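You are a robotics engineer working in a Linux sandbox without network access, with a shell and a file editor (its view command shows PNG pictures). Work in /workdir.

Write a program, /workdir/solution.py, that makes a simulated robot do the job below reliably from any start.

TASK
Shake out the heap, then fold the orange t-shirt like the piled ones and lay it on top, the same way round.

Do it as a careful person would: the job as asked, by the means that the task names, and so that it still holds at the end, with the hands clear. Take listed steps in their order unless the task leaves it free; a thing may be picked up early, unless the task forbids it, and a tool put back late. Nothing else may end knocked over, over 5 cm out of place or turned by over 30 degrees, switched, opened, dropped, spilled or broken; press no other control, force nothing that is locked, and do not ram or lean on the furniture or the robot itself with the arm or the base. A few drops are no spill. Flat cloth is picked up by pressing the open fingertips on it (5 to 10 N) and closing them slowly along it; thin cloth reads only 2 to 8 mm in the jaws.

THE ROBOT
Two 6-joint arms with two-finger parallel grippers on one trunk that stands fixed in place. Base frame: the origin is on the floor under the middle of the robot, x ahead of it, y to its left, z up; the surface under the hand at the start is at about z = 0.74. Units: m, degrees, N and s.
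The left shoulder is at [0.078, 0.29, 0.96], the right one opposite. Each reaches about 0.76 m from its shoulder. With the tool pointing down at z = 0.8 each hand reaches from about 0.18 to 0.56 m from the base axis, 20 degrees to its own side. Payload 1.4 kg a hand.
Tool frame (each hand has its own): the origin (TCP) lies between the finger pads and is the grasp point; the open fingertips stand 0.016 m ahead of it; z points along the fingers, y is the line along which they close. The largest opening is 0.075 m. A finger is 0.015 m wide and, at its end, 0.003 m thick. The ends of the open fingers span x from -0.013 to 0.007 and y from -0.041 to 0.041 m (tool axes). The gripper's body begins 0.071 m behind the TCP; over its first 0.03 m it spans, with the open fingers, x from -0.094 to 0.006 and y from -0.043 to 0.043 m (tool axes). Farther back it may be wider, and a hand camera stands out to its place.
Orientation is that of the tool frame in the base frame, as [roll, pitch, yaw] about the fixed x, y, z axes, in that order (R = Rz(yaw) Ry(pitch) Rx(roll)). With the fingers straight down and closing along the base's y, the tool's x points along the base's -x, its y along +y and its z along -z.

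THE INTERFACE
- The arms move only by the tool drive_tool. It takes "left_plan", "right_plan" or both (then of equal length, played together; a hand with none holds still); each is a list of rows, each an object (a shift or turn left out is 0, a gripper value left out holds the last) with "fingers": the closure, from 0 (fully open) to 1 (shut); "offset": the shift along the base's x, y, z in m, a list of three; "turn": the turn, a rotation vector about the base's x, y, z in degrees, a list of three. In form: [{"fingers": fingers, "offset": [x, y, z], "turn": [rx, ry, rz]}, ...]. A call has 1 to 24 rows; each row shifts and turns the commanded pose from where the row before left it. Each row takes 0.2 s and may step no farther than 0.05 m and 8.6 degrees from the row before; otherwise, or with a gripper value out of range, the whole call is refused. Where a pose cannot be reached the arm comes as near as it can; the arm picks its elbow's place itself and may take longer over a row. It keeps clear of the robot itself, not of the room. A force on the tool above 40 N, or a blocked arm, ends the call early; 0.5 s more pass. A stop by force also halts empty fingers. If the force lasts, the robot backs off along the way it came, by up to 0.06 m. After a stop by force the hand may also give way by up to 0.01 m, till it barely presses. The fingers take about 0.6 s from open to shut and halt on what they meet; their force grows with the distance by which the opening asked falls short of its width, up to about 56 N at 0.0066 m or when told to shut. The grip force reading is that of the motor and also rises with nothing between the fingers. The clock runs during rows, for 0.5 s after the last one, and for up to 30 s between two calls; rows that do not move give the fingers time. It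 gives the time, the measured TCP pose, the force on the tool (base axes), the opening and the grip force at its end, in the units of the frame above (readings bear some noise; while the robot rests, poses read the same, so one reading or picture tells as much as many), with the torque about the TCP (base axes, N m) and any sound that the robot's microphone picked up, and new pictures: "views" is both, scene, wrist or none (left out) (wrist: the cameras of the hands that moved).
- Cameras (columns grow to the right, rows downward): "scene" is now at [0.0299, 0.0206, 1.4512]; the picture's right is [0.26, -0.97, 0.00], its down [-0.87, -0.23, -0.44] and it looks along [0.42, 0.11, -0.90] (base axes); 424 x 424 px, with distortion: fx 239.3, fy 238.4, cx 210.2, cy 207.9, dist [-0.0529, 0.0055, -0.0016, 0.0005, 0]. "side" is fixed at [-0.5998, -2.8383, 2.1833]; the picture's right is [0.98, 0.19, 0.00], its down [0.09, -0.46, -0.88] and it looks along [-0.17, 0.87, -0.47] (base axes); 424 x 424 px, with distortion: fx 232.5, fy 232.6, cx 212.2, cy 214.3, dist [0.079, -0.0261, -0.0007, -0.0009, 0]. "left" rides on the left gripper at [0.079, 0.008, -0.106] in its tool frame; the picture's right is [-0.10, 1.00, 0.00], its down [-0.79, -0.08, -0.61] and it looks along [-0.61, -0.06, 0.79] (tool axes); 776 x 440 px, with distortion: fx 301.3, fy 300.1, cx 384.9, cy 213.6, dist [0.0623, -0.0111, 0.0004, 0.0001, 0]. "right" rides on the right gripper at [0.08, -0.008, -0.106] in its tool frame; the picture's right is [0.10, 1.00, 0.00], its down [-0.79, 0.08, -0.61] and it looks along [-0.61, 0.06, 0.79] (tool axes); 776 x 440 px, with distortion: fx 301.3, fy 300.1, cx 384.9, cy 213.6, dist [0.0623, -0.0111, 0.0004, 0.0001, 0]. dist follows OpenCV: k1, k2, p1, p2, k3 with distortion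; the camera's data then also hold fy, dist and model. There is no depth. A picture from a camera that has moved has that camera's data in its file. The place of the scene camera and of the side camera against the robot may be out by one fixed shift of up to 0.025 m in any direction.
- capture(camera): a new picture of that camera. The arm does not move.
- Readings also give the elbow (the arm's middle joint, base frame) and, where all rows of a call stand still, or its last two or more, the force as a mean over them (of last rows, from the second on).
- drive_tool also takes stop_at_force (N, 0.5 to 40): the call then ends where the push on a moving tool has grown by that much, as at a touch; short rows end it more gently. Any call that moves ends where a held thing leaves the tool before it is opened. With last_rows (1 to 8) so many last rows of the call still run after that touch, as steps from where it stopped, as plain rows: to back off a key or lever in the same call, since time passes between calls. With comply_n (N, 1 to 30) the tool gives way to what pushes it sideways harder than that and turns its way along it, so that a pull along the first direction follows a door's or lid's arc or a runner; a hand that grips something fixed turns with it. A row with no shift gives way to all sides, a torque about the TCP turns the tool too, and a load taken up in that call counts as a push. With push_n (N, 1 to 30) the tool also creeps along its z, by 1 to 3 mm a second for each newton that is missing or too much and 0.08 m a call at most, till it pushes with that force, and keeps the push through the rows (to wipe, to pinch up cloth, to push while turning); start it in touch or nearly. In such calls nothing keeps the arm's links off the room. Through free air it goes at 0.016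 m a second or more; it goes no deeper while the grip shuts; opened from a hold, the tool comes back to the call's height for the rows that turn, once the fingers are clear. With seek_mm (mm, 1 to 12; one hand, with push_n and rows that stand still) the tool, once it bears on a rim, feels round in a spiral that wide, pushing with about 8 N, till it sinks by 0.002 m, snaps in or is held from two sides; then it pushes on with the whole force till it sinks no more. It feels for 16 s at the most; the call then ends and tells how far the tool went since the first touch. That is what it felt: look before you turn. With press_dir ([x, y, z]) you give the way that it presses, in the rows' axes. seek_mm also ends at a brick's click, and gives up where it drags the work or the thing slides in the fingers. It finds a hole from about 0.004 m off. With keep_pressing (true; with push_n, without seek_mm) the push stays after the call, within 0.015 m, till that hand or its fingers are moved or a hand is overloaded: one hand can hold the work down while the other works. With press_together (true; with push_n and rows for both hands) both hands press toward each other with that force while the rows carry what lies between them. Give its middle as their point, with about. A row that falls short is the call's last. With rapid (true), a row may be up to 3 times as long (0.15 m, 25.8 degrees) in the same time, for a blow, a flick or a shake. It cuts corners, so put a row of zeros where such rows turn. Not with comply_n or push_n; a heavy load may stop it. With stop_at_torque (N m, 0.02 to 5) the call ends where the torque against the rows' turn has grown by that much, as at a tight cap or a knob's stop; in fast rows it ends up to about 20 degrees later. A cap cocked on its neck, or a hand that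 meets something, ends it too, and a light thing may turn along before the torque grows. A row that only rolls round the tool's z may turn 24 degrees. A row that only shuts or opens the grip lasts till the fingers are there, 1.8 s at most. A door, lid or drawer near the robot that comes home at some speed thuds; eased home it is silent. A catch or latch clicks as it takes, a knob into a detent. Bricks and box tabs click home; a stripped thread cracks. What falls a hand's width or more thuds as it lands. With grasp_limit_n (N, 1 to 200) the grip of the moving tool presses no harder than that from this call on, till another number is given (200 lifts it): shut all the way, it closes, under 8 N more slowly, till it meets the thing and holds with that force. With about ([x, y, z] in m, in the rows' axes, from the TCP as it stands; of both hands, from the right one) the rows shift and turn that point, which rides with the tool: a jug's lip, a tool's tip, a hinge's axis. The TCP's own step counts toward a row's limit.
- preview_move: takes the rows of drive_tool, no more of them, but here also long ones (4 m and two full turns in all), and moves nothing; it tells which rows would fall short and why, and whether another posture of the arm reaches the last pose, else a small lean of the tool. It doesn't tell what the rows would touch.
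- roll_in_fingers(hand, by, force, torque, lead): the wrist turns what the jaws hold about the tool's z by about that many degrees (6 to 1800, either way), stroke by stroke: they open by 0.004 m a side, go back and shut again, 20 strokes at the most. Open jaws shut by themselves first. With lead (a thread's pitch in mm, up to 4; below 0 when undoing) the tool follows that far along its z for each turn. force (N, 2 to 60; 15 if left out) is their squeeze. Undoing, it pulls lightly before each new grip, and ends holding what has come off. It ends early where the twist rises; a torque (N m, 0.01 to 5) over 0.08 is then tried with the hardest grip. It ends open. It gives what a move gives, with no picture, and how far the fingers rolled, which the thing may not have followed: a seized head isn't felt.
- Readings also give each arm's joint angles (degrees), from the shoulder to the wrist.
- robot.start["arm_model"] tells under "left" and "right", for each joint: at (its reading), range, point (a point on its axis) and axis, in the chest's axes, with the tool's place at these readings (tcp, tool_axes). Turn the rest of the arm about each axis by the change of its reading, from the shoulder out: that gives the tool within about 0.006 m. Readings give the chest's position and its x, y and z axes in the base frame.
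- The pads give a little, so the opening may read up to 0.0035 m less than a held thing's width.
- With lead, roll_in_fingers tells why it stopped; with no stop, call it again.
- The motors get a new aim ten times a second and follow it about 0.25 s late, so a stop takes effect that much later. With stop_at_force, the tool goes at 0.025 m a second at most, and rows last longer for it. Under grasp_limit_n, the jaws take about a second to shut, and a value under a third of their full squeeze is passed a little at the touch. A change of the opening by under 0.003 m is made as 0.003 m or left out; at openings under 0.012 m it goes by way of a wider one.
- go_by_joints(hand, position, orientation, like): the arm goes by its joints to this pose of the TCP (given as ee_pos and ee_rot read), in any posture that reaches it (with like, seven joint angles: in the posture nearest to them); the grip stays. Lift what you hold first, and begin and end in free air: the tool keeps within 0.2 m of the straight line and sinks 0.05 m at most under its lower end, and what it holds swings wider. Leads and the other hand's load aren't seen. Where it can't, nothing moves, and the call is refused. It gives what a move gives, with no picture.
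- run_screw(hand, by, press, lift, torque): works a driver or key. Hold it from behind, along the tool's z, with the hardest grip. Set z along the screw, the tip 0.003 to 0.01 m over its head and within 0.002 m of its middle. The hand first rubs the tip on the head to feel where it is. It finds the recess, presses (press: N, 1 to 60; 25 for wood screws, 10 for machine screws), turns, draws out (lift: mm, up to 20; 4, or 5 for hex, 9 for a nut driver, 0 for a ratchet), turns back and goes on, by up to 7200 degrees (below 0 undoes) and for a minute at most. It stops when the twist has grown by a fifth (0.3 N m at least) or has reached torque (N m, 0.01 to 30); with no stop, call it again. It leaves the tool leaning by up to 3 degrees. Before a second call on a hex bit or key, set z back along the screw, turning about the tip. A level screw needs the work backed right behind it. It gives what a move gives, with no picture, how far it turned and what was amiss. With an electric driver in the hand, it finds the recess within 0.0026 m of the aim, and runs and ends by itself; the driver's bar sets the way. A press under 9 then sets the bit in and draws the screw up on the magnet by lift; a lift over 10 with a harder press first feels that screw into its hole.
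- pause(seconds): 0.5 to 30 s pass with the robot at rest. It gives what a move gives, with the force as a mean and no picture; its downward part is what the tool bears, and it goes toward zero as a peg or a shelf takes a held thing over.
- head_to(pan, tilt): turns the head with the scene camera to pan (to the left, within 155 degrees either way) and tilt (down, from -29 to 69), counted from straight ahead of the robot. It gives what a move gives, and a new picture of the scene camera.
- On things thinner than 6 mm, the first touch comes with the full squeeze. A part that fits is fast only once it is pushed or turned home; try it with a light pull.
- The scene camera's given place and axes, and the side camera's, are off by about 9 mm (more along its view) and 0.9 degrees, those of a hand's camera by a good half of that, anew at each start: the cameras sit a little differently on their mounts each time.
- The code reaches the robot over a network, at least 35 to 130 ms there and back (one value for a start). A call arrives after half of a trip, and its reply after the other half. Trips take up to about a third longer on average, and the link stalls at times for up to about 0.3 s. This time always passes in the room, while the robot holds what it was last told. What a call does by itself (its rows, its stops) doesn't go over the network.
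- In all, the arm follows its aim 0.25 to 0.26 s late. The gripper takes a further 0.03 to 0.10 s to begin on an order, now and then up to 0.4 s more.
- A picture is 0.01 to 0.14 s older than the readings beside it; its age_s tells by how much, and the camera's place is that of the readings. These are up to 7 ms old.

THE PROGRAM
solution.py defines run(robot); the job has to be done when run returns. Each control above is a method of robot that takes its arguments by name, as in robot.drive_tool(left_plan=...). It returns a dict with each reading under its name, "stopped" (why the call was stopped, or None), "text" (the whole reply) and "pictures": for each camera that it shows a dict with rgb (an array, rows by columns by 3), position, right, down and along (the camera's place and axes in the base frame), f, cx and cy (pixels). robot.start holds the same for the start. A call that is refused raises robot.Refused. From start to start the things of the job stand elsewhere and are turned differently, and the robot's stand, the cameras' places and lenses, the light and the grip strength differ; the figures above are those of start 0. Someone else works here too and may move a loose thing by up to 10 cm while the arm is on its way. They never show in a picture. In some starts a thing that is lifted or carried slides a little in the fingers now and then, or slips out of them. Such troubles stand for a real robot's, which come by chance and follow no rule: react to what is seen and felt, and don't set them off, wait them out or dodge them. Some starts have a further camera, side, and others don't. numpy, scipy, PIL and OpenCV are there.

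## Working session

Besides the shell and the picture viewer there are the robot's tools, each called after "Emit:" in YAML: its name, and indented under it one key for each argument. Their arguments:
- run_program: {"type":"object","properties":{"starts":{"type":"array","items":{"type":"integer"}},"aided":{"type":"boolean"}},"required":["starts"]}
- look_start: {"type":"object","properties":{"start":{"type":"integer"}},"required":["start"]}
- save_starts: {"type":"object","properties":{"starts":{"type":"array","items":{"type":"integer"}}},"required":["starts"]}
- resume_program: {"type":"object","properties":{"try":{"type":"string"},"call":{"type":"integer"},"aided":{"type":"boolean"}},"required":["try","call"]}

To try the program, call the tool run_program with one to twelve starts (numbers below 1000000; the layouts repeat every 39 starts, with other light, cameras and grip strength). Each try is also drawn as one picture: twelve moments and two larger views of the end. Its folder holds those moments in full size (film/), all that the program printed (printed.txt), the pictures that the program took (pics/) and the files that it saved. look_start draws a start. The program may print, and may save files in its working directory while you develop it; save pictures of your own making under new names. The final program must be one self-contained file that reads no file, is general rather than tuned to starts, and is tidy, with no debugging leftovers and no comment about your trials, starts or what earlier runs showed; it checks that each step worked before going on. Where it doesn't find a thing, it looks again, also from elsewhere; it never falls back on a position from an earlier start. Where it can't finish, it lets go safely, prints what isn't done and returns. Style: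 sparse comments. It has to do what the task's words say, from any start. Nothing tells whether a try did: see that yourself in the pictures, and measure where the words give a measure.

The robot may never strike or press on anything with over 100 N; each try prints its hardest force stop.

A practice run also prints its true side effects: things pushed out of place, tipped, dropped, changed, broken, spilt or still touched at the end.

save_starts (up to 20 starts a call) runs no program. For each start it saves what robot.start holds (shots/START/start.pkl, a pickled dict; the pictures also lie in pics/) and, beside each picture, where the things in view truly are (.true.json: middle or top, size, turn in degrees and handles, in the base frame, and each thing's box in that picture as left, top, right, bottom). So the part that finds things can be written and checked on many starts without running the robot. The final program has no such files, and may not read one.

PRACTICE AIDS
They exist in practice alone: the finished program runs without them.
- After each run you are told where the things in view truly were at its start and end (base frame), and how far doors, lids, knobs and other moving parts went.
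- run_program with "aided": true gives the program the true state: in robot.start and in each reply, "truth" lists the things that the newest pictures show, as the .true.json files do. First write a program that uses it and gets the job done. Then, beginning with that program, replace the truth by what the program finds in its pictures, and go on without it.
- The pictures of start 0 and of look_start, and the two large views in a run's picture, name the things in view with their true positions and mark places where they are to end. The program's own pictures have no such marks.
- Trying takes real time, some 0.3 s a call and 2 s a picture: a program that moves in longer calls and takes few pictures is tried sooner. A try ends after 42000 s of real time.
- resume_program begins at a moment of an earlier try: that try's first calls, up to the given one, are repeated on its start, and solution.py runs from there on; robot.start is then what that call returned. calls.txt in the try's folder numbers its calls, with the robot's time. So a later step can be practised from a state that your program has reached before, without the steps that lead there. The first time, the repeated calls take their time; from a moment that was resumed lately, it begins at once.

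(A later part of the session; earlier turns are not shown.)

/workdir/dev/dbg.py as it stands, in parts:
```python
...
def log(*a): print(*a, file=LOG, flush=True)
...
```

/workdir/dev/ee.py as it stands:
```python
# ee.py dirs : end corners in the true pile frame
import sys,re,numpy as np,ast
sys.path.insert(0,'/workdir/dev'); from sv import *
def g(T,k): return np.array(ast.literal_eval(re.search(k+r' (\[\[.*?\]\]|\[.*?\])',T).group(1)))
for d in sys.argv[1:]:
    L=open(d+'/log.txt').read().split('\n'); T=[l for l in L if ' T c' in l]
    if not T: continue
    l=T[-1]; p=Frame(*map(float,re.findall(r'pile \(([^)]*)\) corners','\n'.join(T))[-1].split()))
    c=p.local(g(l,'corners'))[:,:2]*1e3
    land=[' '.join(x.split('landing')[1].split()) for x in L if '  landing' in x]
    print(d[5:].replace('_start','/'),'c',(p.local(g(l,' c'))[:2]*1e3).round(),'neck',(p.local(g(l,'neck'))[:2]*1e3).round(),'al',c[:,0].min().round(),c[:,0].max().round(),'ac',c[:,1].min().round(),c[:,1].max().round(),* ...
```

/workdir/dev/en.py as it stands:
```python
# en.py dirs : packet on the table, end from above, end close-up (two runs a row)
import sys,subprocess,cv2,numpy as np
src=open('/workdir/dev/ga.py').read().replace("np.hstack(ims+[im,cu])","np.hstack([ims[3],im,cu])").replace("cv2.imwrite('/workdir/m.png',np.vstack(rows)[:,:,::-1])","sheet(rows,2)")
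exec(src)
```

Emit:
run_program:
  starts: [237,246,274,277,281,284,286,290,296,302,303,304]
  aided: true

```text
start 237: the program ran to its end; ended at 288 s after 116 calls; force stops 0; side effects: none; picture: runs/062_start237/film.png
truly, at the start (base frame, m): orange baby t-shirt middle [0.411, 0.136, 0.742], its own corners (two of the hem, then the upper outer ends) [[0.251, 0.295, 0.742], [0.212, 0.029, 0.744], [0.468, -0.084, 0.743], [0.528, 0.33, 0.743]], the middle of its top edge [0.571, 0.112, 0.742], 100% lying open; folded teal t-shirt middle [0.327, -0.293, 0.794], turned -93.0 degrees; folded blue t-shirt middle [0.33, -0.294, 0.774], turned -92.0 degrees; folded cream t-shirt middle [0.327, -0.298, 0.754], turned -93.0 degrees; clothes tray middle [0.328, -0.293, 0.746], turned -93.0 degrees
truly, at the end (base frame, m): orange baby t-shirt middle [0.323, -0.292, 0.817], its own corners (two of the hem, then the upper outer ends) [[0.373, -0.269, 0.808], [0.387, -0.327, 0.809], [0.351, -0.276, 0.82], [0.357, -0.305, 0.811]], the middle of its top edge [0.419, -0.292, 0.803], 30% lying open; folded teal t-shirt middle [0.327, -0.293, 0.794], turned -93.0 degrees; folded blue t-shirt middle [0.33, -0.294, 0.774], turned -92.0 degrees; folded cream t-shirt middle [0.327, -0.298, 0.754], turned -93.0 degrees; clothes tray middle [0.328, -0.293, 0.746], turned -93.0 degrees
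END c [-4.  1.] top 0.837 neck [92.  6.]

start 246: the program ran to its end; ended at 330 s after 135 calls; force stops 0; side effects: none; picture: runs/062_start246/film.png
truly, at the start (base frame, m): orange baby t-shirt middle [0.427, 0.252, 0.742], its own corners (two of the hem, then the upper outer ends) [[0.304, 0.442, 0.742], [0.21, 0.19, 0.744], [0.436, 0.025, 0.743], [0.583, 0.417, 0.743]], the middle of its top edge [0.578, 0.195, 0.742], 100% lying open; folded teal t-shirt middle [0.368, -0.177, 0.794], turned -100.0 degrees; folded blue t-shirt middle [0.371, -0.183, 0.774], turned -99.0 degrees; folded cream t-shirt middle [0.368, -0.186, 0.754], turned -101.0 degrees; clothes tray middle [0.369, -0.176, 0.746], turned -100.0 degrees
truly, at the end (base frame, m): orange baby t-shirt middle [0.354, -0.177, 0.818], its own corners (two of the hem, then the upper outer ends) [[0.412, -0.16, 0.808], [0.397, -0.162, 0.807], [0.359, -0.169, 0.827], [0.388, -0.152, 0.815]], the middle of its top edge [0.451, -0.201, 0.805], 28% lying open
Missed the fingers got no hold of the fold
Missed the fingers got no hold of the fold

start 274: the program ran to its end; ended at 250 s after 102 calls; force stops 0; side effects: none; picture: runs/062_start274/film.png
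truly, at the start (base frame, m): orange baby t-shirt middle [0.498, 0.038, 0.742], its own corners (two of the hem, then the upper outer ends) [[0.31, 0.165, 0.742], [0.321, -0.104, 0.744], [0.594, -0.167, 0.743], [0.576, 0.251, 0.743]], the middle of its top edge [0.658, 0.045, 0.742], 100% lying open; folded teal t-shirt middle [0.431, -0.394, 0.794], turned -63.0 degrees; folded blue t-shirt middle [0.433, -0.39, 0.774], turned -63.0 degrees; folded cream t-shirt middle [0.432, -0.393, 0.754], turned -64.0 degrees; clothes tray middle [0.432, -0.393, 0.746], turned -63.0 degrees
truly, at the end (base frame, m): orange baby t-shirt middle [0.43, -0.395, 0.819], its own corners (two of the hem, then the upper outer ends) [[0.486, -0.384, 0.808], [0.481, -0.393, 0.809], [0.438, -0.361, 0.833], [0.423, -0.388, 0.815]], the middle of its top edge [0.52, -0.363, 0.8], 27% lying open; folded teal t-shirt middle [0.431, -0.394, 0.794], turned -63.0 degrees; folded blue t-shirt middle [0.433, -0.39, 0.774], turned -63.0 degrees; folded cream t-shirt middle [0.432, -0.393, 0.754], turned -64.0 degrees; clothes tray middle [0.432, -0.393, 0.746], turned -63.0 degrees
!! 63 fold_hem>unclasp left hand out of reach, approa
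END c [-1. -0.] top 0.845 neck [ 93. -13.]

start 277: the program ran to its end; ended at 281 s after 109 calls; force stops 0; side effects: none; picture: runs/062_start277/film.png
truly, at the start (base frame, m): orange baby t-shirt middle [0.443, 0.145, 0.742], its own corners (two of the hem, then the upper outer ends) [[0.223, 0.199, 0.742], [0.327, -0.049, 0.744], [0.604, -0.015, 0.743], [0.444, 0.371, 0.743]], the middle of its top edge [0.592, 0.206, 0.742], 100% lying open; folded teal t-shirt middle [0.42, -0.256, 0.794], turned -77.0 degrees; folded blue t-shirt middle [0.424, -0.249, 0.774], turned -77.0 degrees; folded cream t-shirt middle [0.422, -0.252, 0.754], turned -78.0 degrees; clothes tray middle [0.421, -0.255, 0.746], turned -77.0 degrees
truly, at the end (base frame, m): orange baby t-shirt middle [0.409, -0.258, 0.816], its own corners (two of the hem, then the upper outer ends) [[0.462, -0.226, 0.818], [0.474, -0.334, 0.813], [0.456, -0.234, 0.812], [0.419, -0.222, 0.813]], the middle of its top edge [0.501, -0.231, 0.806], 31% lying open; folded teal t-shirt middle [0.42, -0.256, 0.794], turned -77.0 degrees
END c [-11.   1.] top 0.837 neck [85.  6.]

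start 281: the program ran to its end; ended at 268 s after 108 calls; force stops 0; side effects: none; picture: runs/062_start281/film.png
truly, at the start (base frame, m): orange baby t-shirt middle [0.479, 0.204, 0.742], its own corners (two of the hem, then the upper outer ends) [[0.283, 0.315, 0.742], [0.315, 0.048, 0.744], [0.592, 0.007, 0.743], [0.541, 0.422, 0.743]], the middle of its top edge [0.639, 0.223, 0.742], 100% lying open; folded teal t-shirt middle [0.404, -0.201, 0.794], turned -96.0 degrees; folded blue t-shirt middle [0.407, -0.205, 0.774], turned -96.0 degrees; folded cream t-shirt middle [0.404, -0.208, 0.754], turned -97.0 degrees; clothes tray middle [0.405, -0.201, 0.746], turned -96.0 degrees
truly, at the end (base frame, m): orange baby t-shirt middle [0.394, -0.199, 0.82], its own corners (two of the hem, then the upper outer ends) [[0.444, -0.178, 0.809], [0.454, -0.223, 0.811], [0.409, -0.169, 0.826], [0.407, -0.207, 0.812]], the middle of its top edge [0.486, -0.216, 0.806], 26% lying open

start 284: the program ran to its end; ended at 270 s after 111 calls; force stops 0; side effects: none; picture: runs/062_start284/film.png
truly, at the start (base frame, m): orange baby t-shirt middle [0.477, 0.036, 0.742], its own corners (two of the hem, then the upper outer ends) [[0.341, 0.217, 0.742], [0.265, -0.041, 0.744], [0.502, -0.189, 0.743], [0.621, 0.211, 0.743]], the middle of its top edge [0.632, -0.01, 0.742], 100% lying open; folded teal t-shirt middle [0.493, -0.383, 0.794], turned -81.0 degrees; folded blue t-shirt middle [0.497, -0.376, 0.774], turned -80.0 degrees; folded cream t-shirt middle [0.495, -0.379, 0.754], turned -81.0 degrees; clothes tray middle [0.494, -0.382, 0.746], turned -81.0 degrees
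truly, at the end (base frame, m): orange baby t-shirt middle [0.479, -0.38, 0.819], its own corners (two of the hem, then the upper outer ends) [[0.513, -0.361, 0.81], [0.553, -0.411, 0.817], [0.483, -0.366, 0.821], [0.531, -0.354, 0.805]], the middle of its top edge [0.575, -0.357, 0.806], 31% lying open; folded teal t-shirt middle [0.493, -0.383, 0.794], turned -81.0 degrees; folded blue t-shirt middle [0.497, -0.376, 0.774], turned -80.0 degrees; folded cream t-shirt middle [0.495, -0.379, 0.754], turned -81.0 degrees; clothes tray middle [0.494, -0.382, 0.746], turned -81.0 degrees
END c [-13.   5.] top 0.839 neck [85. 13.]

start 286: the program ran to its end; ended at 276 s after 114 calls; force stops 0; side effects: none; picture: runs/062_start286/film.png
truly, at the start (base frame, m): orange baby t-shirt middle [0.373, 0.141, 0.742], its own corners (two of the hem, then the upper outer ends) [[0.214, 0.301, 0.742], [0.173, 0.035, 0.744], [0.429, -0.079, 0.743], [0.492, 0.334, 0.743]], the middle of its top edge [0.533, 0.116, 0.742], 100% lying open; folded teal t-shirt middle [0.324, -0.296, 0.794], turned -63.0 degrees; folded blue t-shirt middle [0.325, -0.292, 0.774], turned -62.0 degrees; folded cream t-shirt middle [0.325, -0.295, 0.754], turned -64.0 degrees; clothes tray middle [0.325, -0.295, 0.746], turned -63.0 degrees
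truly, at the end (base frame, m): orange baby t-shirt middle [0.327, -0.293, 0.817], its own corners (two of the hem, then the upper outer ends) [[0.381, -0.261, 0.813], [0.386, -0.29, 0.832], [0.339, -0.281, 0.819], [0.339, -0.26, 0.813]], the middle of its top edge [0.404, -0.258, 0.804], 28% lying open; folded teal t-shirt middle [0.324, -0.296, 0.794], turned -63.0 degrees; folded blue t-shirt middle [0.325, -0.292, 0.774], turned -62.0 degrees; folded cream t-shirt middle [0.324, -0.295, 0.754], turned -64.0 degrees; clothes tray middle [0.324, -0.295, 0.746], turned -63.0 degrees
END c [4. 1.] top 0.841 neck [89. -2.]

start 290: the program ran to its end; ended at 283 s after 110 calls; force stops 0; side effects: none; picture: runs/062_start290/film.png
truly, at the start (base frame, m): orange baby t-shirt middle [0.426, 0.028, 0.742], its own corners (two of the hem, then the upper outer ends) [[0.237, 0.154, 0.742], [0.25, -0.115, 0.744], [0.523, -0.177, 0.743], [0.503, 0.241, 0.743]], the middle of its top edge [0.586, 0.036, 0.742], 100% lying open; folded teal t-shirt middle [0.324, -0.377, 0.794], turned -72.0 degrees; folded blue t-shirt middle [0.327, -0.37, 0.774], turned -72.0 degrees; folded cream t-shirt middle [0.326, -0.374, 0.754], turned -73.0 degrees; clothes tray middle [0.325, -0.376, 0.746], turned -72.0 degrees
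truly, at the end (base frame, m): orange baby t-shirt middle [0.322, -0.378, 0.817], its own corners (two of the hem, then the upper outer ends) [[0.369, -0.347, 0.814], [0.382, -0.409, 0.811], [0.342, -0.378, 0.815], [0.341, -0.365, 0.819]], the middle of its top edge [0.415, -0.349, 0.797], 31% lying open; folded teal t-shirt middle [0.324, -0.377, 0.794], turned -72.0 degrees; folded blue t-shirt middle [0.327, -0.37, 0.774], turned -72.0 degrees; folded cream t-shirt middle [0.326, -0.374, 0.754], turned -73.0 degrees; clothes tray middle [0.325, -0.376, 0.746], turned -72.0 degrees
END c [-2. -0.] top 0.839 neck [95. -1.]

start 296: the program ran to its end; ended at 304 s after 120 calls; force stops 0; side effects: none; picture: runs/062_start296/film.png
truly, at the start (base frame, m): orange baby t-shirt middle [0.384, 0.219, 0.742], its own corners (two of the hem, then the upper outer ends) [[0.174, 0.303, 0.742], [0.243, 0.043, 0.744], [0.522, 0.039, 0.743], [0.416, 0.443, 0.743]], the middle of its top edge [0.54, 0.26, 0.742], 100% lying open; folded teal t-shirt middle [0.296, -0.242, 0.794], turned -81.0 degrees; folded blue t-shirt middle [0.3, -0.235, 0.774], turned -80.0 degrees; folded cream t-shirt middle [0.298, -0.239, 0.754], turned -81.0 degrees; clothes tray middle [0.297, -0.241, 0.746], turned -81.0 degrees
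truly, at the end (base frame, m): orange baby t-shirt middle [0.296, -0.237, 0.818], its own corners (two of the hem, then the upper outer ends) [[0.33, -0.211, 0.808], [0.366, -0.257, 0.808], [0.321, -0.197, 0.825], [0.305, -0.221, 0.813]], the middle of its top edge [0.388, -0.211, 0.795], 29% lying open; folded teal t-shirt middle [0.295, -0.242, 0.794], turned -81.0 degrees; folded blue t-shirt middle [0.3, -0.235, 0.774], turned -80.0 degrees; folded cream t-shirt middle [0.298, -0.239, 0.754], turned -81.0 degrees; clothes tray middle [0.296, -0.241, 0.746], turned -81.0 degrees
END c [2. 5.] top 0.84 neck [97. 16.]

start 302: the program ran to its end; ended at 325 s after 128 calls; force stops 0; side effects: none; picture: runs/062_start302/film.png
truly, at the start (base frame, m): orange baby t-shirt middle [0.403, 0.232, 0.742], its own corners (two of the hem, then the upper outer ends) [[0.278, 0.42, 0.742], [0.187, 0.167, 0.744], [0.415, 0.006, 0.743], [0.556, 0.399, 0.743]], the middle of its top edge [0.555, 0.177, 0.742], 100% lying open; folded teal t-shirt middle [0.385, -0.164, 0.794], turned -75.0 degrees; folded blue t-shirt middle [0.389, -0.157, 0.774], turned -75.0 degrees; folded cream t-shirt middle [0.387, -0.16, 0.754], turned -76.0 degrees; clothes tray middle [0.386, -0.163, 0.746], turned -76.0 degrees
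truly, at the end (base frame, m): orange baby t-shirt middle [0.384, -0.161, 0.818], its own corners (two of the hem, then the upper outer ends) [[0.436, -0.096, 0.813], [0.45, -0.19, 0.812], [0.406, -0.128, 0.82], [0.421, -0.169, 0.81]], the middle of its top edge [0.475, -0.154, 0.804], 29% lying open
Missed the fingers got no hold of the shirt

start 303: the program ran to its end; ended at 374 s after 154 calls; force stops 0; side effects: none; picture: runs/062_start303/film.png
truly, at the start (base frame, m): orange baby t-shirt middle [0.396, 0.023, 0.742], its own corners (two of the hem, then the upper outer ends) [[0.25, 0.196, 0.742], [0.188, -0.066, 0.744], [0.434, -0.2, 0.743], [0.53, 0.207, 0.743]], the middle of its top edge [0.553, -0.014, 0.742], 100% lying open; folded teal t-shirt middle [0.285, -0.333, 0.794], turned -87.0 degrees; folded blue t-shirt middle [0.29, -0.33, 0.774], turned -86.0 degrees; folded cream t-shirt middle [0.287, -0.334, 0.754], turned -88.0 degrees; clothes tray middle [0.286, -0.333, 0.746], turned -87.0 degrees
truly, at the end (base frame, m): orange baby t-shirt middle [0.28, -0.333, 0.817], its own corners (two of the hem, then the upper outer ends) [[0.328, -0.312, 0.807], [0.327, -0.36, 0.807], [0.314, -0.318, 0.822], [0.313, -0.279, 0.809]], the middle of its top edge [0.38, -0.329, 0.799], 31% lying open; folded teal t-shirt middle [0.285, -0.333, 0.794], turned -87.0 degrees; folded blue t-shirt middle [0.29, -0.33, 0.774], turned -86.0 degrees; folded cream t-shirt middle [0.287, -0.334, 0.754], turned -88.0 degrees; clothes tray middle [0.286, -0.333, 0.746], turned -87.0 degrees
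Missed the fingers got no hold of the fold
Missed the fingers got no hold of the fold
Missed the fingers got no hold of the fold
END c [-5.  0.] top 0.838 neck [95. -1.]

start 304: the program ran to its end; ended at 308 s after 119 calls; force stops 0; side effects: none; picture: runs/062_start304/film.png
truly, at the start (base frame, m): orange baby t-shirt middle [0.448, 0.187, 0.742], its own corners (two of the hem, then the upper outer ends) [[0.231, 0.25, 0.742], [0.325, -0.002, 0.744], [0.603, 0.022, 0.743], [0.457, 0.414, 0.743]], the middle of its top edge [0.599, 0.244, 0.742], 100% lying open; folded teal t-shirt middle [0.344, -0.212, 0.794], turned -79.0 degrees; folded blue t-shirt middle [0.348, -0.205, 0.774], turned -78.0 degrees; folded cream t-shirt middle [0.346, -0.209, 0.754], turned -79.0 degrees; clothes tray middle [0.345, -0.211, 0.746], turned -79.0 degrees
truly, at the end (base frame, m): orange baby t-shirt middle [0.35, -0.211, 0.818], its own corners (two of the hem, then the upper outer ends) [[0.422, -0.202, 0.808], [0.418, -0.218, 0.809], [0.373, -0.196, 0.83], [0.341, -0.21, 0.814]], the middle of its top edge [0.426, -0.162, 0.801], 27% lying open; folded teal t-shirt middle [0.344, -0.212, 0.794], turned -79.0 degrees; folded blue t-shirt middle [0.348, -0.205, 0.774], turned -78.0 degrees; folded cream t-shirt middle [0.346, -0.209, 0.754], turned -79.0 degrees
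END c [ 6. -0.] top 0.84 neck [90. 33.]
```

```bash
cd /workdir; python3 dev/ee.py runs/062_start*; python3 dev/pk5.py runs/062_start*/peek*.pkl; python3 dev/en.py runs/062_start*
```

```text
062/237 c [-4.  1.] neck [92.  6.] al -89.0 94.0 ac -75.0 97.0 [-19. 0. -41.] [3. 1. 3.]
062/246 c [-12.   2.] neck [87. -6.] al -93.0 88.0 ac -68.0 78.0 [ -6. -4. -172.] [ 4. -2. -63.]
062/274 c [-1. -0.] neck [ 93. -13.] al -86.0 99.0 ac -82.0 64.0 [ 0. 3. -210.]
062/277 c [-11.   1.] neck [85.  6.] al -95.0 77.0 ac -88.0 83.0 [ 16. 9. -138.]
062/281 c [-10.   1.] neck [83. -6.] al -95.0 87.0 ac -68.0 75.0 [ 3. -11. -294.] [ 6. -4. -62.]
062/284 c [-13.   5.] neck [85. 13.] al -95.0 80.0 ac -68.0 101.0 [-12. 12. 62.] [ 2. 4. 61.]
062/286 c [4. 1.] neck [89. -2.] al -75.0 85.0 ac -78.0 83.0 [-20. 0. 256.] [ 2. -1. -10.]
062/290 c [-2. -0.] neck [95. -1.] al -82.0 92.0 ac -80.0 85.0 [ 1. 2. -356.] [-5. -0. 14.]
062/296 c [2. 5.] neck [97. 16.] al -86.0 103.0 ac -72.0 92.0 [-13. 4. -11.] [ 4. -0. 61.]
062/302 c [-0.  3.] neck [ 90. -14.] al -76.0 80.0 ac -81.0 72.0 [ -4. -5. -295.] [ -1. -3. -162.] [ -0. -0. -70.]
062/303 c [-5.  0.] neck [95. -1.] al -88.0 87.0 ac -79.0 78.0 [-15. 6. -34.] [ 7. 0. -79.]
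062/304 c [ 6. -0.] neck [90. 33.] al -79.0 99.0 ac -65.0 80.0 [-20. 0. 80.] [-20. 9. 202.] [ 36. 3. 164.]
062/237:1  ahead  -19 ( -18) aside    0 (   1) turn -0.04 (-0.03) neck   -1
062/237:2  ahead    3 (   3) aside    1 (   0) turn  0.00 ( 0.04) neck    4
062/246:1  ahead   -6 ( -13) aside   -4 (  -3) turn -0.17 (-0.19) neck  -22
062/246:2  ahead    4 (  -8) aside   -2 (   4) turn -0.06 (-0.12) neck   -8
062/274:1  ahead    0 (   1) aside    3 (  -0) turn -0.21 (-0.12) neck  -12
062/277:1  ahead   16 (   2) aside    9 (   1) turn -0.14 ( 0.05) neck    6
062/281:1  ahead    3 (  -2) aside  -11 ( -11) turn -0.29 (-0.22) neck  -31
062/281:2  ahead    6 (  -3) aside   -4 (   2) turn -0.06 (-0.10) neck   -8
062/284:1  ahead  -12 ( -11) aside   12 (  14) turn  0.06 ( 0.09) neck   22
062/284:2  ahead    2 (  -6) aside    4 (   4) turn  0.06 ( 0.09) neck   12
062/286:1 none
062/286:2  ahead    2 (   8) aside   -1 (   0) turn -0.01 (-0.06) neck   -4
062/290:1  ahead    1 (   3) aside    2 (   3) turn -0.36 (-0.10) neck   -6
062/290:2  ahead   -5 (   2) aside   -0 (  -3) turn  0.01 ( 0.00) neck   -3
062/296:1  ahead  -13 ( -10) aside    4 (   8) turn -0.01 ( 0.13) neck   20
062/296:2  ahead    4 (   9) aside   -0 (   3) turn  0.06 ( 0.09) neck   11
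062/302:1  ahead   -4 (  -4) aside   -5 (  -8) turn -0.30 (-0.29) neck  -32
062/302:2  ahead   -1 (   1) aside   -3 (  -1) turn -0.16 (-0.18) neck  -17
062/302:3  ahead   -0 (   2) aside   -0 (   4) turn -0.07 (-0.19) neck  -13
062/303:1  ahead  -15 ( -14) aside    6 (   8) turn -0.03 (-0.02) neck    6
062/303:2  ahead    7 (   3) aside    0 (   1) turn -0.08 (-0.01) neck   -0
062/304:1 none
062/304:2 none
062/304:3 none
[ 0.664 -0.002] 0.0049
[0.834 0.001] 0.0031
[0.709 0.006] 0.0781
```

View /workdir/m.png

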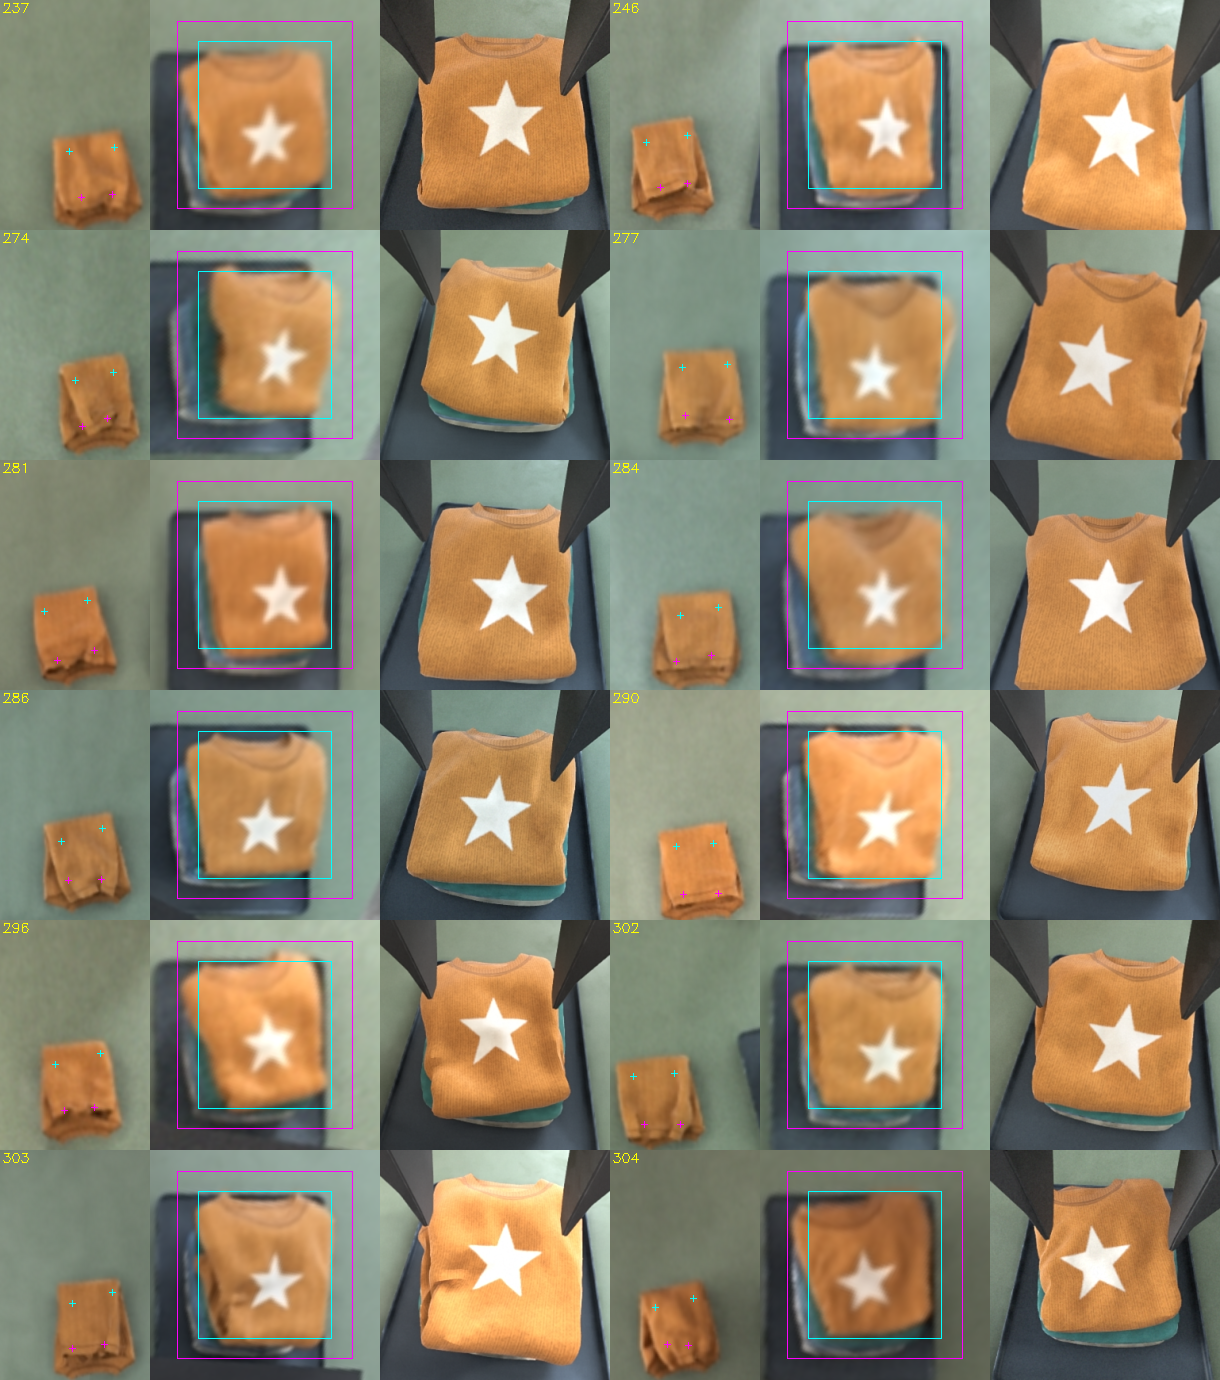

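```bash
cd /workdir; for n in 246 303 304; do echo == $n; awk '/state 5/{f=1} f' runs/062_start$n/log.txt | grep -E "see:|wish|stand|gather|grounded|MISSED|landing \[" | cut -c1-170 | head -52; done
```

```text
== 246
    see: pile (0.366 -0.180 -8.2) state 5 area 0.0256 box (0.367 0.111 6.6) 0.186 x 0.142
       wish {'left': [0.432, 0.165], 'right': [0.448, 0.071]}
       stand left off [ 0.  0. -1.] rot(tool) [0. 0. 0.] slope -9.1 agree 1.00 at [0.436 0.163] cpu 0.1
       stand right off [ 1.  3. -1.] rot(tool) [ 6.4 -1.4  1.3] slope -14.8 agree 1.00 at [0.448 0.074] cpu 0.1
080 stack>straddle>grounded      t=209/1519 | l [0.435 0.162 0.745] e[ 7 -5  5] F[-2 -2  3] g0.0563 | r [0.446 0.072 0.75 ] e[ 0  4 11] F[-7 -3  2] g0.0564
081 stack>gather                 t=212/1572 | l [0.424 0.158 0.746] e[10 -8 10] F[2 0 2] g0.0073 | r [0.439 0.075 0.749] e[ 8  5 13] F[10  4  1] g0.0041
   MISSED the fingers got no hold of the fold
    see: pile (0.366 -0.180 -8.3) state 5 area 0.0249 box (0.365 0.112 6.9) 0.184 x 0.141
       wish {'left': [0.426, 0.165], 'right': [0.444, 0.077]}
       stand left off [ 0.  0. -0.] rot(tool) [0. 0. 0.] slope -9.1 agree 0.97 at [0.429 0.164] cpu 0.1
       stand right off [ 4.  5. -4.] rot(tool) [ 1.8 -2.6 -4.1] slope -8.6 agree 0.95 at [0.447 0.082] cpu 0.1
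       stand left off [ 0.  0. -0.] rot(tool) [0. 0. 0.] slope -8.8 agree 0.97 at [0.427 0.166] cpu 0.1
       stand right off [ 4.  4. -3.] rot(tool) [ 2.2 -1.9 -1.9] slope -9.8 agree 0.97 at [0.445 0.077] cpu 0.1
092 stack>straddle>grounded      t=235/1771 | l [0.427 0.165 0.745] e[ 8 -5  6] F[ 1 -1  1] g0.0561 | r [0.441 0.074 0.751] e[ 2  5 11] F[3 2 2] g0.0560
093 stack>gather                 t=237/1821 | l [0.418 0.16  0.746] e[13 -8 10] F[4 0 3] g0.0069 | r [0.433 0.074 0.749] e[ 8  8 14] F[5 2 3] g0.0041
   MISSED the fingers got no hold of the fold
    see: pile (0.366 -0.180 -8.4) state 5 area 0.0250 box (0.365 0.112 9.2) 0.183 x 0.143
       wish {'left': [0.424, 0.167], 'right': [0.446, 0.08]}
       stand left off [ 0.  0. -1.] rot(tool) [0. 0. 0.] slope -8.9 agree 1.00 at [0.427 0.165] cpu 0.1
       stand right off [ 4.  6. -2.] rot(tool) [ 4.3 -1.3 -1.7] slope -11.5 agree 1.00 at [0.45  0.086] cpu 0.1
       stand left off [ 0.  0. -2.] rot(tool) [0. 0. 0.] slope -8.8 agree 1.00 at [0.425 0.167] cpu 0.1
       stand right off [ 3.  5. -2.] rot(tool) [ 4.2 -1.4 -0.5] slope -12.4 agree 1.00 at [0.445 0.08 ] cpu 0.1
104 stack>straddle>grounded      t=261/2058 | l [0.426 0.167 0.746] e[ 9 -5  7] F[ 0 -1  3] g0.0559 | r [0.443 0.075 0.751] e[ 2  5 11] F[7 4 2] g0.0559
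105 stack>gather                 t=263/2115 | l [0.415 0.161 0.746] e[12 -8 10] F[3 2 5] g0.0078 | r [0.435 0.074 0.749] e[ 8  8 13] F[5 1 3] g0.0050
       landing [  -6.   -4. -172.]
       landing [  4.  -2. -63.]
    see: pile (0.366 -0.180 -8.4) state 6 area 0.0276
    see: pile (0.366 -0.180 -8.4) state 6 area 0.0290
== 303
    see: pile (0.277 -0.337 3.9) state 5 area 0.0252 box (0.348 0.044 3.3) 0.184 x 0.141 | pile err [-8. -4.] 0.9
       wish {'left': [0.418, 0.09], 'right': [0.426, 0.001]}
       stand left off [-0. -0. -8.] rot(tool) [8.3 2.8 1.9] slope -19.2 agree 1.00 at [0.424 0.085] cpu 0.1
       stand right off [-6. -1. -3.] rot(tool) [-0.1 -0.3  0.1] slope -13.9 agree 0.97 at [0.423 0.   ] cpu 0.1
       stand left off [ 6.  1. -9.] rot(tool) [ 1.9 -0.2 -1. ] slope -16.8 agree 1.00 at [0.423 0.089] cpu 0.1
       stand right off [-5. -2. -3.] rot(tool) [-0.3  0.1  0.2] slope -13.8 agree 0.97 at [ 0.426 -0.   ] cpu 0.1
       stand left off [-13.  -2. -10.] rot(tool) [ 0.2 -0.5 -0.5] slope -15.2 agree 0.90 at [0.399 0.087] cpu 0.1
       stand right off [-5. -2. -3.] rot(tool) [-0.1 -0.2  0.5] slope -14.3 agree 0.97 at [0.426 0.001] cpu 0.1
086 stack>straddle>grounded      t=221/1782 | l [0.412 0.089 0.759] e[ 4 -5  7] F[3 1 3] g0.0557 | r [0.431 0.003 0.752] e[4 4 9] F[-3 -1  4] g0.0564
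087 stack>gather                 t=224/1832 | l [0.403 0.086 0.758] e[ 10 -10  12] F[ 2 -1  3] g0.0077 | r [0.424 0.006 0.746] e[13  5  9] F[3 0 3] g0.0031
   MISSED the fingers got no hold of the fold
    see: pile (0.277 -0.337 3.9) state 5 area 0.0250 box (0.347 0.047 6.0) 0.183 x 0.143 | pile err [-8. -4.] 0.9
       wish {'left': [0.414, 0.093], 'right': [0.428, 0.004]}
       stand left off [ -2.  -0. -10.] rot(tool) [-2.6  8.4 -1.6] slope -13.1 agree 0.93 at [0.417 0.086] cpu 0.1
       stand right off [-3. -1. -5.] rot(tool) [-3.6 -2.9 -2.3] slope -9.8 agree 0.89 at [0.428 0.003] cpu 0.1
       stand left off [-3. -1. -9.] rot(tool) [ 2.2  6.1 -0.5] slope -17.0 agree 0.93 at [0.412 0.091] cpu 0.1
       stand right off [-3. -1. -5.] rot(tool) [-3.7 -3.  -2.5] slope -9.9 agree 0.89 at [0.427 0.004] cpu 0.1
098 stack>straddle>grounded      t=248/2038 | l [0.415 0.091 0.76 ] e[ 2 -6  7] F[-1  0  3] g0.0554 | r [0.43  0.006 0.752] e[3 4 9] F[-6 -3  4] g0.0559
099 stack>gather                 t=250/2101 | l [0.405 0.088 0.758] e[  8 -10  12] F[3 0 3] g0.0074 | r [0.424 0.008 0.746] e[13  4  9] F[4 1 2] g0.0024
   MISSED the fingers got no hold of the fold
    see: pile (0.277 -0.337 3.9) state 5 area 0.0253 box (0.349 0.050 7.4) 0.185 x 0.144 | pile err [-8. -4.] 0.9
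       wish {'left': [0.413, 0.102], 'right': [0.43, 0.013]}
       stand left off [ 1.  0. -8.] rot(tool) [3.5 0.7 0.3] slope -16.8 agree 1.00 at [0.418 0.096] cpu 0.1
       stand right off [-3.  3. -1.] rot(tool) [ 7.4 20.8 -1.7] slope -18.6 agree 1.00 at [0.431 0.016] cpu 0.1
       stand left off [ 2.  0. -9.] rot(tool) [ 0.4  0.8 -0.7] slope -15.7 agree 1.00 at [0.415 0.101] cpu 0.1
       stand right off [-4.  3. -0.] rot(tool) [ 9.2 22.3 -1.5] slope -19.9 agree 1.00 at [0.428 0.014] cpu 0.1
110 stack>straddle>grounded      t=278/2408 | l [0.413 0.101 0.759] e[ 2 -6  6] F[-1  0  2] g0.0564 | r [0.431 0.011 0.752] e[4 4 9] F[4 0 2] g0.0562
111 stack>gather                 t=281/2463 | l [0.403 0.097 0.757] e[ 6 -7 10] F[3 1 5] g0.0079 | r [0.422 0.01  0.746] e[10  5  9] F[-1 -2  3] g0.0024
   MISSED the fingers got no hold of the fold
    see: pile (0.277 -0.337 3.9) state 5 area 0.0252 box (0.345 0.051 6.6) 0.184 x 0.144 | pile err [-8. -3.] 0.9
       wish {'left': [0.412, 0.098], 'right': [0.426, 0.009]}
       stand left off [-0. -0. -8.] rot(tool) [7.8 3.  0.6] slope -19.8 agree 0.96 at [0.415 0.092] cpu 0.1
       stand right off [ 0.  0. -9.] rot(tool) [0. 0. 0.] slope -13.9 agree 0.79 at [0.429 0.009] cpu 0.1
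       stand left off [-1. -0. -8.] rot(tool) [8.  2.7 0.9] slope -20.4 agree 0.92 at [0.413 0.096] cpu 0.1
       stand right off [ 1. -0. -7.] rot(tool) [-6.7 -5.4 -5.4] slope -5.9 agree 0.81 at [0.425 0.011] cpu 0.1
122 stack>straddle>grounded      t=304/2647 | l [0.413 0.095 0.76 ] e[ 2 -8  7] F[-1  1  3] g0.0557 | r [0.424 0.011 0.753] e[3 5 9] F[2 1 3] g0.0562
123 stack>gather                 t=306/2690 | l [0.403 0.094 0.758] e[  8 -10  11] F[4 0 3] g0.0077 | r [0.417 0.014 0.746] e[11  6  9] F[5 0 3] g0.0029
       landing [-15.   6. -34.]
       landing [  7.   0. -79.]
    see: pile (0.277 -0.337 3.9) state 6 area 0.0299 | pile err [-8. -3.] 0.9
    see: pile (0.277 -0.337 3.9) state 6 area 0.0311 | pile err [-8. -3.] 0.9
== 304
    see: pile (0.340 -0.211 11.7) state 5 area 0.0246 box (0.346 0.094 7.9) 0.175 x 0.147 | pile err [-4.  2.] 0.7
       wish {'left': [0.404, 0.146], 'right': [0.422, 0.058]}
       stand left off [ 0.  0. -1.] rot(tool) [0. 0. 0.] slope -12.3 agree 1.00 at [0.403 0.145] cpu 0.1
       stand right off [ 0.  0. -7.] rot(tool) [0. 0. 0.] slope -11.8 agree 0.91 at [0.425 0.06 ] cpu 0.1
083 stack>straddle>grounded      t=226/1734 | l [0.403 0.145 0.748] e[ 2 -4  6] F[2 0 2] g0.0561 | r [0.423 0.061 0.758] e[ 1  3 11] F[-5 -3  2] g0.0559
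084 stack>gather                 t=229/1779 | l [0.395 0.14  0.747] e[ 8 -7 10] F[2 2 3] g0.0080 | r [0.414 0.064 0.755] e[ 6  9 13] F[5 2 2] g0.0062
       landing [-20.   0.  80.]
       landing [-20.   9. 202.]
       landing [ 36.   3. 164.]
    see: pile (0.340 -0.211 11.7) state 6 area 0.0281 | pile err [-4.  2.] 0.7
    see: pile (0.340 -0.211 11.7) state 6 area 0.0303 | pile err [-4.  2.] 0.7
```

```bash
cd /workdir; python3 dev/pk3.py runs/062_start{286,304,303}/peek*.pkl
```

```text
286:1  neck    64     4 c   -13    -1 rot    4 | scene      -      | star      -      side    2 (12) far  -27 slope   22  dtip [-8.  3. -0.]
286:2  neck    88    -4 c     8     0 rot   -3 | scene      -      | star   -11    -3 side   -3 (10) far  -11 slope    7  dtip [-8.  5.  0.]
304:1  neck    58    57 c   -18     8 rot   33 | scene      -      | star      -      side   28 (12) far  -10 slope   11  dtip [ 0. -2.  0.]
304:2  neck    88    52 c     8     5 rot   31 | scene      -      | star      -      side   17 (12) far    2 slope    9  dtip [-0. -2.  0.]
304:3  neck   101    31 c    29    -3 rot   25 | scene      -      | star      -      side   12 (9) far    8 slope   17  dtip [-1. -1.  0.]
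303:1  neck    80     6 c   -14     8 rot   -1 | scene      -      | star   -28     8 side    6 (4) far   -6 slope    7  dtip [-4. -2. -0.]
303:2  neck    98    -0 c     3     1 rot   -1 | scene      -      | star    -6    -2 side   26 (7) far   -4 slope    2  dtip [-4. -2.  0.]
```

View /workdir/m.png

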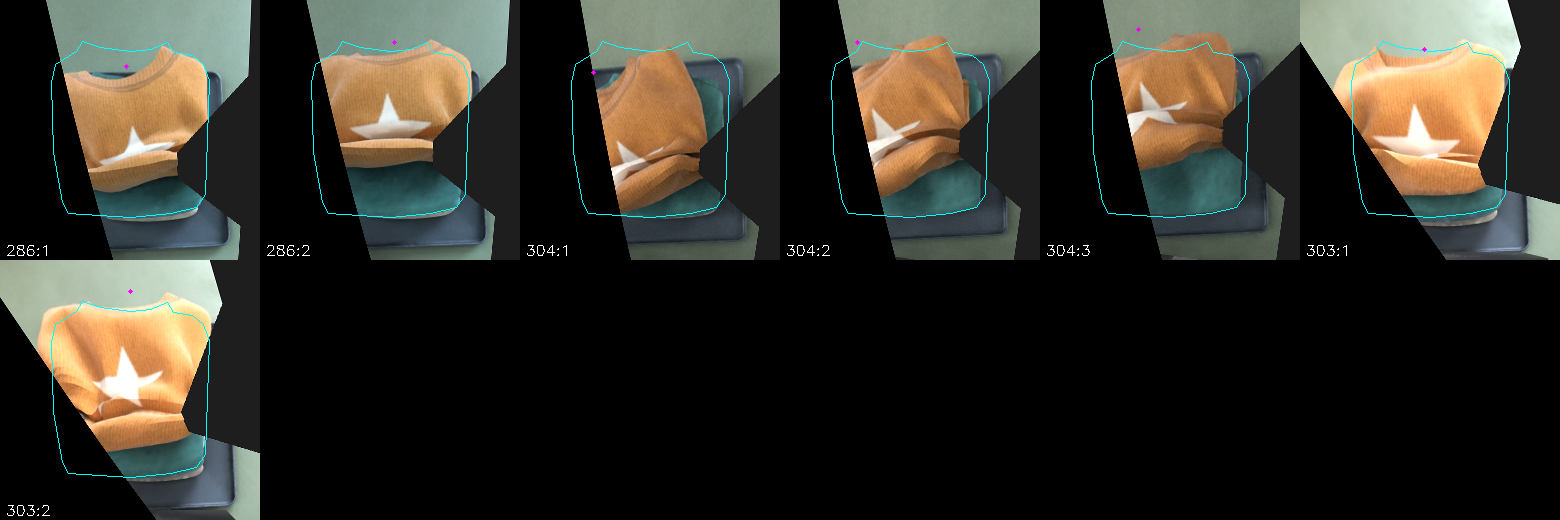

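```bash
cd /workdir; cat > dev/gg.py <<'EOF'
import sys,re
for d in sys.argv[1:]:
    L=open(d+'/log.txt').read().split('\n'); out=[]
    for l in L:
        m=re.match(r'\d\d\d (\S+)',l)
        if m and (m.group(1).endswith('pinch') or m.group(1).endswith('gather') or m.group(1)=='stack>swing>carry'):
            g=re.findall(r' g(\d\.\d+)',l); out.append('%s %s'%({'shake_out':'sh','fold_right':'fr','fold_left':'fl','fold_hem':'hem','stack':'ST'}[m.group(1).split('>')[0]] if 'swing' not in l else 'up','/'.join('%.1f'%(float(x)*1e3) for x in g)))
    print(d[5:].replace('_start','/'),' | '.join(out))
EOF
python3 dev/gg.py runs/06[012]_start*
```

```text
060/196 sh 2.9/4.1 | fr 2.9/2.9 | fl 2.6/2.3 | hem 4.9/3.2 | ST 7.0/6.4 | up 7.0/4.9
060/197 sh 4.6/2.9 | fr 4.0/3.6 | fl 4.4/2.7 | hem 3.8/2.2 | ST 7.4/4.4 | ST 7.5/4.2 | ST 7.5/2.1 | ST 7.9/1.6
060/198 sh 2.9/2.9 | fr 2.2/4.2 | fl 3.6/2.3 | hem 4.2/4.3 | ST 8.5/2.1 | ST 7.9/7.2 | up 7.5/7.0
060/199 sh 1.6/2.8 | fr 2.1/2.8 | fl 2.8/3.0 | hem 4.8/3.0 | ST 8.0/6.9 | up 7.6/6.4
060/201 sh 2.0/2.9 | fr 2.6/3.5 | fl 3.5/3.5 | hem 3.2/2.6 | ST 6.7/6.7 | up 6.7/6.7
060/203 sh 1.8/3.9 | fr 2.8/2.8 | fl 2.8/2.8 | hem 5.1/3.9 | ST 7.6/6.4 | up 7.4/6.4
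060/206 sh 2.0/4.3 | fr 2.3/4.3 | fl 2.7/2.7 | hem 3.9/3.9 | ST 7.0/7.0 | up 6.6/6.6
060/208 sh 2.0/3.4 | fr 1.6/3.0 | fl 3.8/4.6 | hem 4.0/4.2 | ST 7.8/7.0 | up 7.2/6.9
060/212 sh 2.2/3.1 | fr 2.9/2.9 | fl 3.1/3.1 | hem 4.3/2.9 | ST 7.0/5.5 | up 6.7/4.8
060/219 sh 1.7/4.1 | fr 2.7/2.4 | fl 2.7/2.7 | hem 5.1/3.7 | ST 8.2/4.1 | ST 7.5/5.8 | up 7.1/5.4
060/220 sh 3.7/2.5 | fr 2.2/5.0 | fl 5.3/3.1 | hem 3.4/3.4 | ST 7.7/6.5 | up 7.1/6.2
060/225 sh 2.9/2.6 | fr 2.4/5.1 | fl 3.3/2.0 | hem 2.9/4.0 | ST 7.5/7.3 | up 7.0/7.0
061/235 sh 2.7/2.4 | fr 2.7/3.0 | fl 4.6/2.7 | hem 4.3/3.2 | ST 7.8/6.7 | up 7.6/6.5
061/236 sh 3.9/3.7 | fr 1.7/2.7 | fl 4.8/3.9 | hem 4.9/3.1 | ST 7.7/7.0 | up 7.3/6.6
061/237 sh 2.4/1.8 | fr 3.6/2.7 | fl 2.7/2.7 | hem 6.9/5.1 | ST 6.9/4.5 | ST 7.8/4.8 | up 7.2/4.5
061/242 sh 1.7/2.7 | fr 2.9/2.3 | fl 2.9/2.5 | hem 3.0/3.2 | ST 8.0/7.6 | up 7.8/7.2
061/245 sh 2.0/2.4 | fr 2.7/2.2 | fl 5.4/2.7 | hem 3.0/3.9 | ST 7.3/5.5 | up 6.9/5.0
061/246 sh 2.7/3.6 | fr 2.7/4.8 | fl 2.4/3.6 | hem 3.1/4.2 | ST 7.6/7.0 | up 7.1/6.9
061/247 sh 2.0/2.7 | fr 2.0/4.8 | fl 4.4/2.7 | hem 4.8/5.1 | ST 7.5/7.8 | up 7.1/7.5
061/248 sh 2.2/2.6 | fr 2.0/5.0 | fl 3.1/2.5 | hem 3.4/2.8 | ST 7.4/5.2 | ST 7.4/4.0 | ST 7.3/5.6 | up 7.1/5.2
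061/259 sh 1.9/4.0 | fr 2.2/4.5 | fl 3.9/2.5 | hem 4.8/3.3 | ST 7.6/6.9 | up 7.3/6.5
061/263 sh 2.2/2.7 | fr 4.2/2.1 | fl 4.0/2.7 | hem 4.3/4.3 | ST 7.3/6.5 | up 7.0/6.5
061/264 sh 1.9/2.6 | fr 3.0/4.4 | fl 3.0/2.2 | hem 3.0/4.1 | ST 7.4/7.0 | up 7.0/6.7
061/265 sh 2.9/2.6 | fr 2.6/4.7 | fl 2.9/2.6 | hem 4.9/3.4 | ST 7.3/6.5 | up 7.3/6.0
062/237 sh 1.8/2.1 | fr 2.1/4.5 | fl 3.3/3.3 | hem 3.3/3.6 | ST 7.2/6.9 | up 6.9/6.9
062/246 sh 1.7/3.4 | fr 4.3/2.9 | fl 2.7/3.5 | hem 4.5/2.5 | ST 7.3/4.1 | ST 6.9/4.1 | ST 7.8/5.0 | up 7.6/2.9
062/274 sh 2.9/2.2 | fr 2.2/3.6 | fl 2.9/2.2 | hem 4.0/4.0 | ST 7.2/6.8 | up 6.8/6.5
062/277 sh 1.9/2.6 | fr 2.4/2.7 | fl 2.6/3.2 | hem 3.1/2.4 | ST 6.8/6.1 | up 6.6/6.1
062/281 sh 4.4/2.6 | fr 3.9/4.4 | fl 2.6/3.6 | hem 3.1/3.4 | ST 7.0/7.5 | up 6.5/7.3
062/284 sh 2.2/2.4 | fr 2.9/4.1 | fl 2.9/3.6 | hem 2.6/4.3 | ST 7.2/6.2 | up 7.0/6.0
062/286 sh 4.2/2.3 | fr 5.5/3.9 | fl 2.3/2.1 | hem 3.1/5.2 | ST 8.8/7.3 | up 8.3/6.8
062/290 sh 4.2/4.2 | fr 2.9/4.2 | fl 2.7/2.3 | hem 4.6/4.2 | ST 6.9/6.3 | up 6.9/6.3
062/296 sh 2.1/2.3 | fr 2.1/3.0 | fl 2.8/2.3 | hem 6.2/5.5 | ST 7.6/6.2 | up 7.4/4.6
062/302 sh 0.0/2.9 | sh 2.0/2.9 | fr 3.8/4.6 | fl 2.9/3.5 | hem 4.2/3.6 | ST 7.5/7.5 | up 7.2/7.3
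062/303 sh 1.9/3.8 | fr 2.2/4.1 | fl 4.3/2.6 | hem 2.9/3.6 | ST 7.7/3.1 | ST 7.4/2.4 | ST 7.9/2.4 | ST 7.7/2.9 | up 7.2/2.9
062/304 sh 2.2/2.5 | fr 2.4/2.2 | fl 2.9/3.8 | hem 5.5/5.0 | ST 8.0/6.2 | up 7.6/6.2
```

```bash
cd /workdir; ls runs/062_start303/pics | tr '\n' ' '; ls runs/062_start303/al*.jpg | wc -l; grep -n "stand right\|stack>gather\|fold_hem>gather" runs/062_start303/log.txt | cut -c1-60 | tail -20
```

```text
000_left.json 000_left.png 000_right.json 000_right.png 000_scene.json 000_scene.png 000_side.json 000_side.png 002_scene.json 002_scene.png 003_left.json 003_left.png 003_right.json 003_right.png 007_scene.json 007_scene.png 017_scene.json 017_scene.png 021_left.json 021_left.png 021_right.json 021_right.png 021_scene.json 021_scene.png 033_scene.json 033_scene.png 042_scene.json 042_scene.png 046_left.json 046_left.png 046_right.json 046_right.png 046_scene.json 046_scene.png 048_left.json 048_left.png 048_right.json 048_right.png 051_left.json 051_left.png 051_right.json 051_right.png 054_scene.json 054_scene.png 055_scene.json 055_scene.png 056_scene.json 056_scene.png 057_scene.json 057_scene.png 062_scene.json 062_scene.png 066_left.json 066_left.png 066_right.json 066_right.png 066_scene.json 066_scene.png 068_left.json 068_left.png 068_right.json 068_right.png 070_left.json 070_left.png 070_right.json 070_right.png 073_scene.json 073_scene.png 077_scene.json 077_scene.png 080_left.json 080_left.png 080_right.json 080_right.png 080_scene.json 080_scene.png 082_left.json 082_left.png 082_right.json 082_right.png 084_left.json 084_left.png 084_right.json 084_right.png 089_scene.json 089_scene.png 090_scene.json 090_scene.png 095_scene.json 095_scene.png 098_left.json 098_left.png 098_right.json 098_right.png 098_scene.json 098_scene.png 100_left.json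 100_left.png 100_right.json 100_right.png 102_left.json 102_left.png 102_right.json 102_right.png 110_scene.json 110_scene.png 113_left.json 113_left.png 113_right.json 113_right.png 113_scene.json 113_scene.png 115_left.json 115_left.png 115_right.json 115_right.png 123_scene.json 123_scene.png 126_left.json 126_left.png 126_right.json 126_right.png 126_scene.json 126_scene.png 128_left.json 128_left.png 128_right.json 128_right.png 136_scene.json 136_scene.png 139_left.json 139_left.png 139_right.json 139_right.png 139_scene.json 139_scene.png 141_left.json 141_left.png 141_right.json 141_right.png 144_scene.json 144_scene.png 145_scene.json 145_scene.png 146_scene.json 146_scene.png 147_left.json 147_left.png 147_right.json 147_right.png 149_scene.json 149_scene.png 150_scene.json 150_scene.png 151_left.json 151_left.png 151_right.json 151_right.png 153_scene.json 153_scene.png 158_scene.json 158_scene.png 172_scene.json 172_scene.png 173_right.json 173_right.png 174_right.json 174_right.png 175_scene.json 175_scene.png 38
93:       stand right off [-3. -2. -5.] rot(tool) [0.2 2.5 0
98:       stand right off [-3. -2. -5.] rot(tool) [0. 0. 0.]
103:       stand right off [ 4.  1. -5.] rot(tool) [0.5 0.6 
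121:       stand right off [-13.  -4.  -3.] rot(tool) [-0.3 
126:       stand right off [-12.  -5.  -3.] rot(tool) [-0.3 
131:       stand right off [-12.  -5.  -3.] rot(tool) [-0.2 
134:071 fold_hem>gather              t=186/1442 | l [0.58  0
153:       stand right off [-6. -1. -3.] rot(tool) [-0.1 -0.
158:       stand right off [-5. -2. -3.] rot(tool) [-0.3  0.
163:       stand right off [-5. -2. -3.] rot(tool) [-0.1 -0.
165:087 stack>gather                 t=224/1832 | l [0.403 0
181:       stand right off [-3. -1. -5.] rot(tool) [-3.6 -2.
186:       stand right off [-3. -1. -5.] rot(tool) [-3.7 -3.
188:099 stack>gather                 t=250/2101 | l [0.405 0
204:       stand right off [-3.  3. -1.] rot(tool) [ 7.4 20.
209:       stand right off [-4.  3. -0.] rot(tool) [ 9.2 22.
211:111 stack>gather                 t=281/2463 | l [0.403 0
227:       stand right off [ 0.  0. -9.] rot(tool) [0. 0. 0.
232:       stand right off [ 1. -0. -7.] rot(tool) [-6.7 -5.
234:123 stack>gather                 t=306/2690 | l [0.403 0
```

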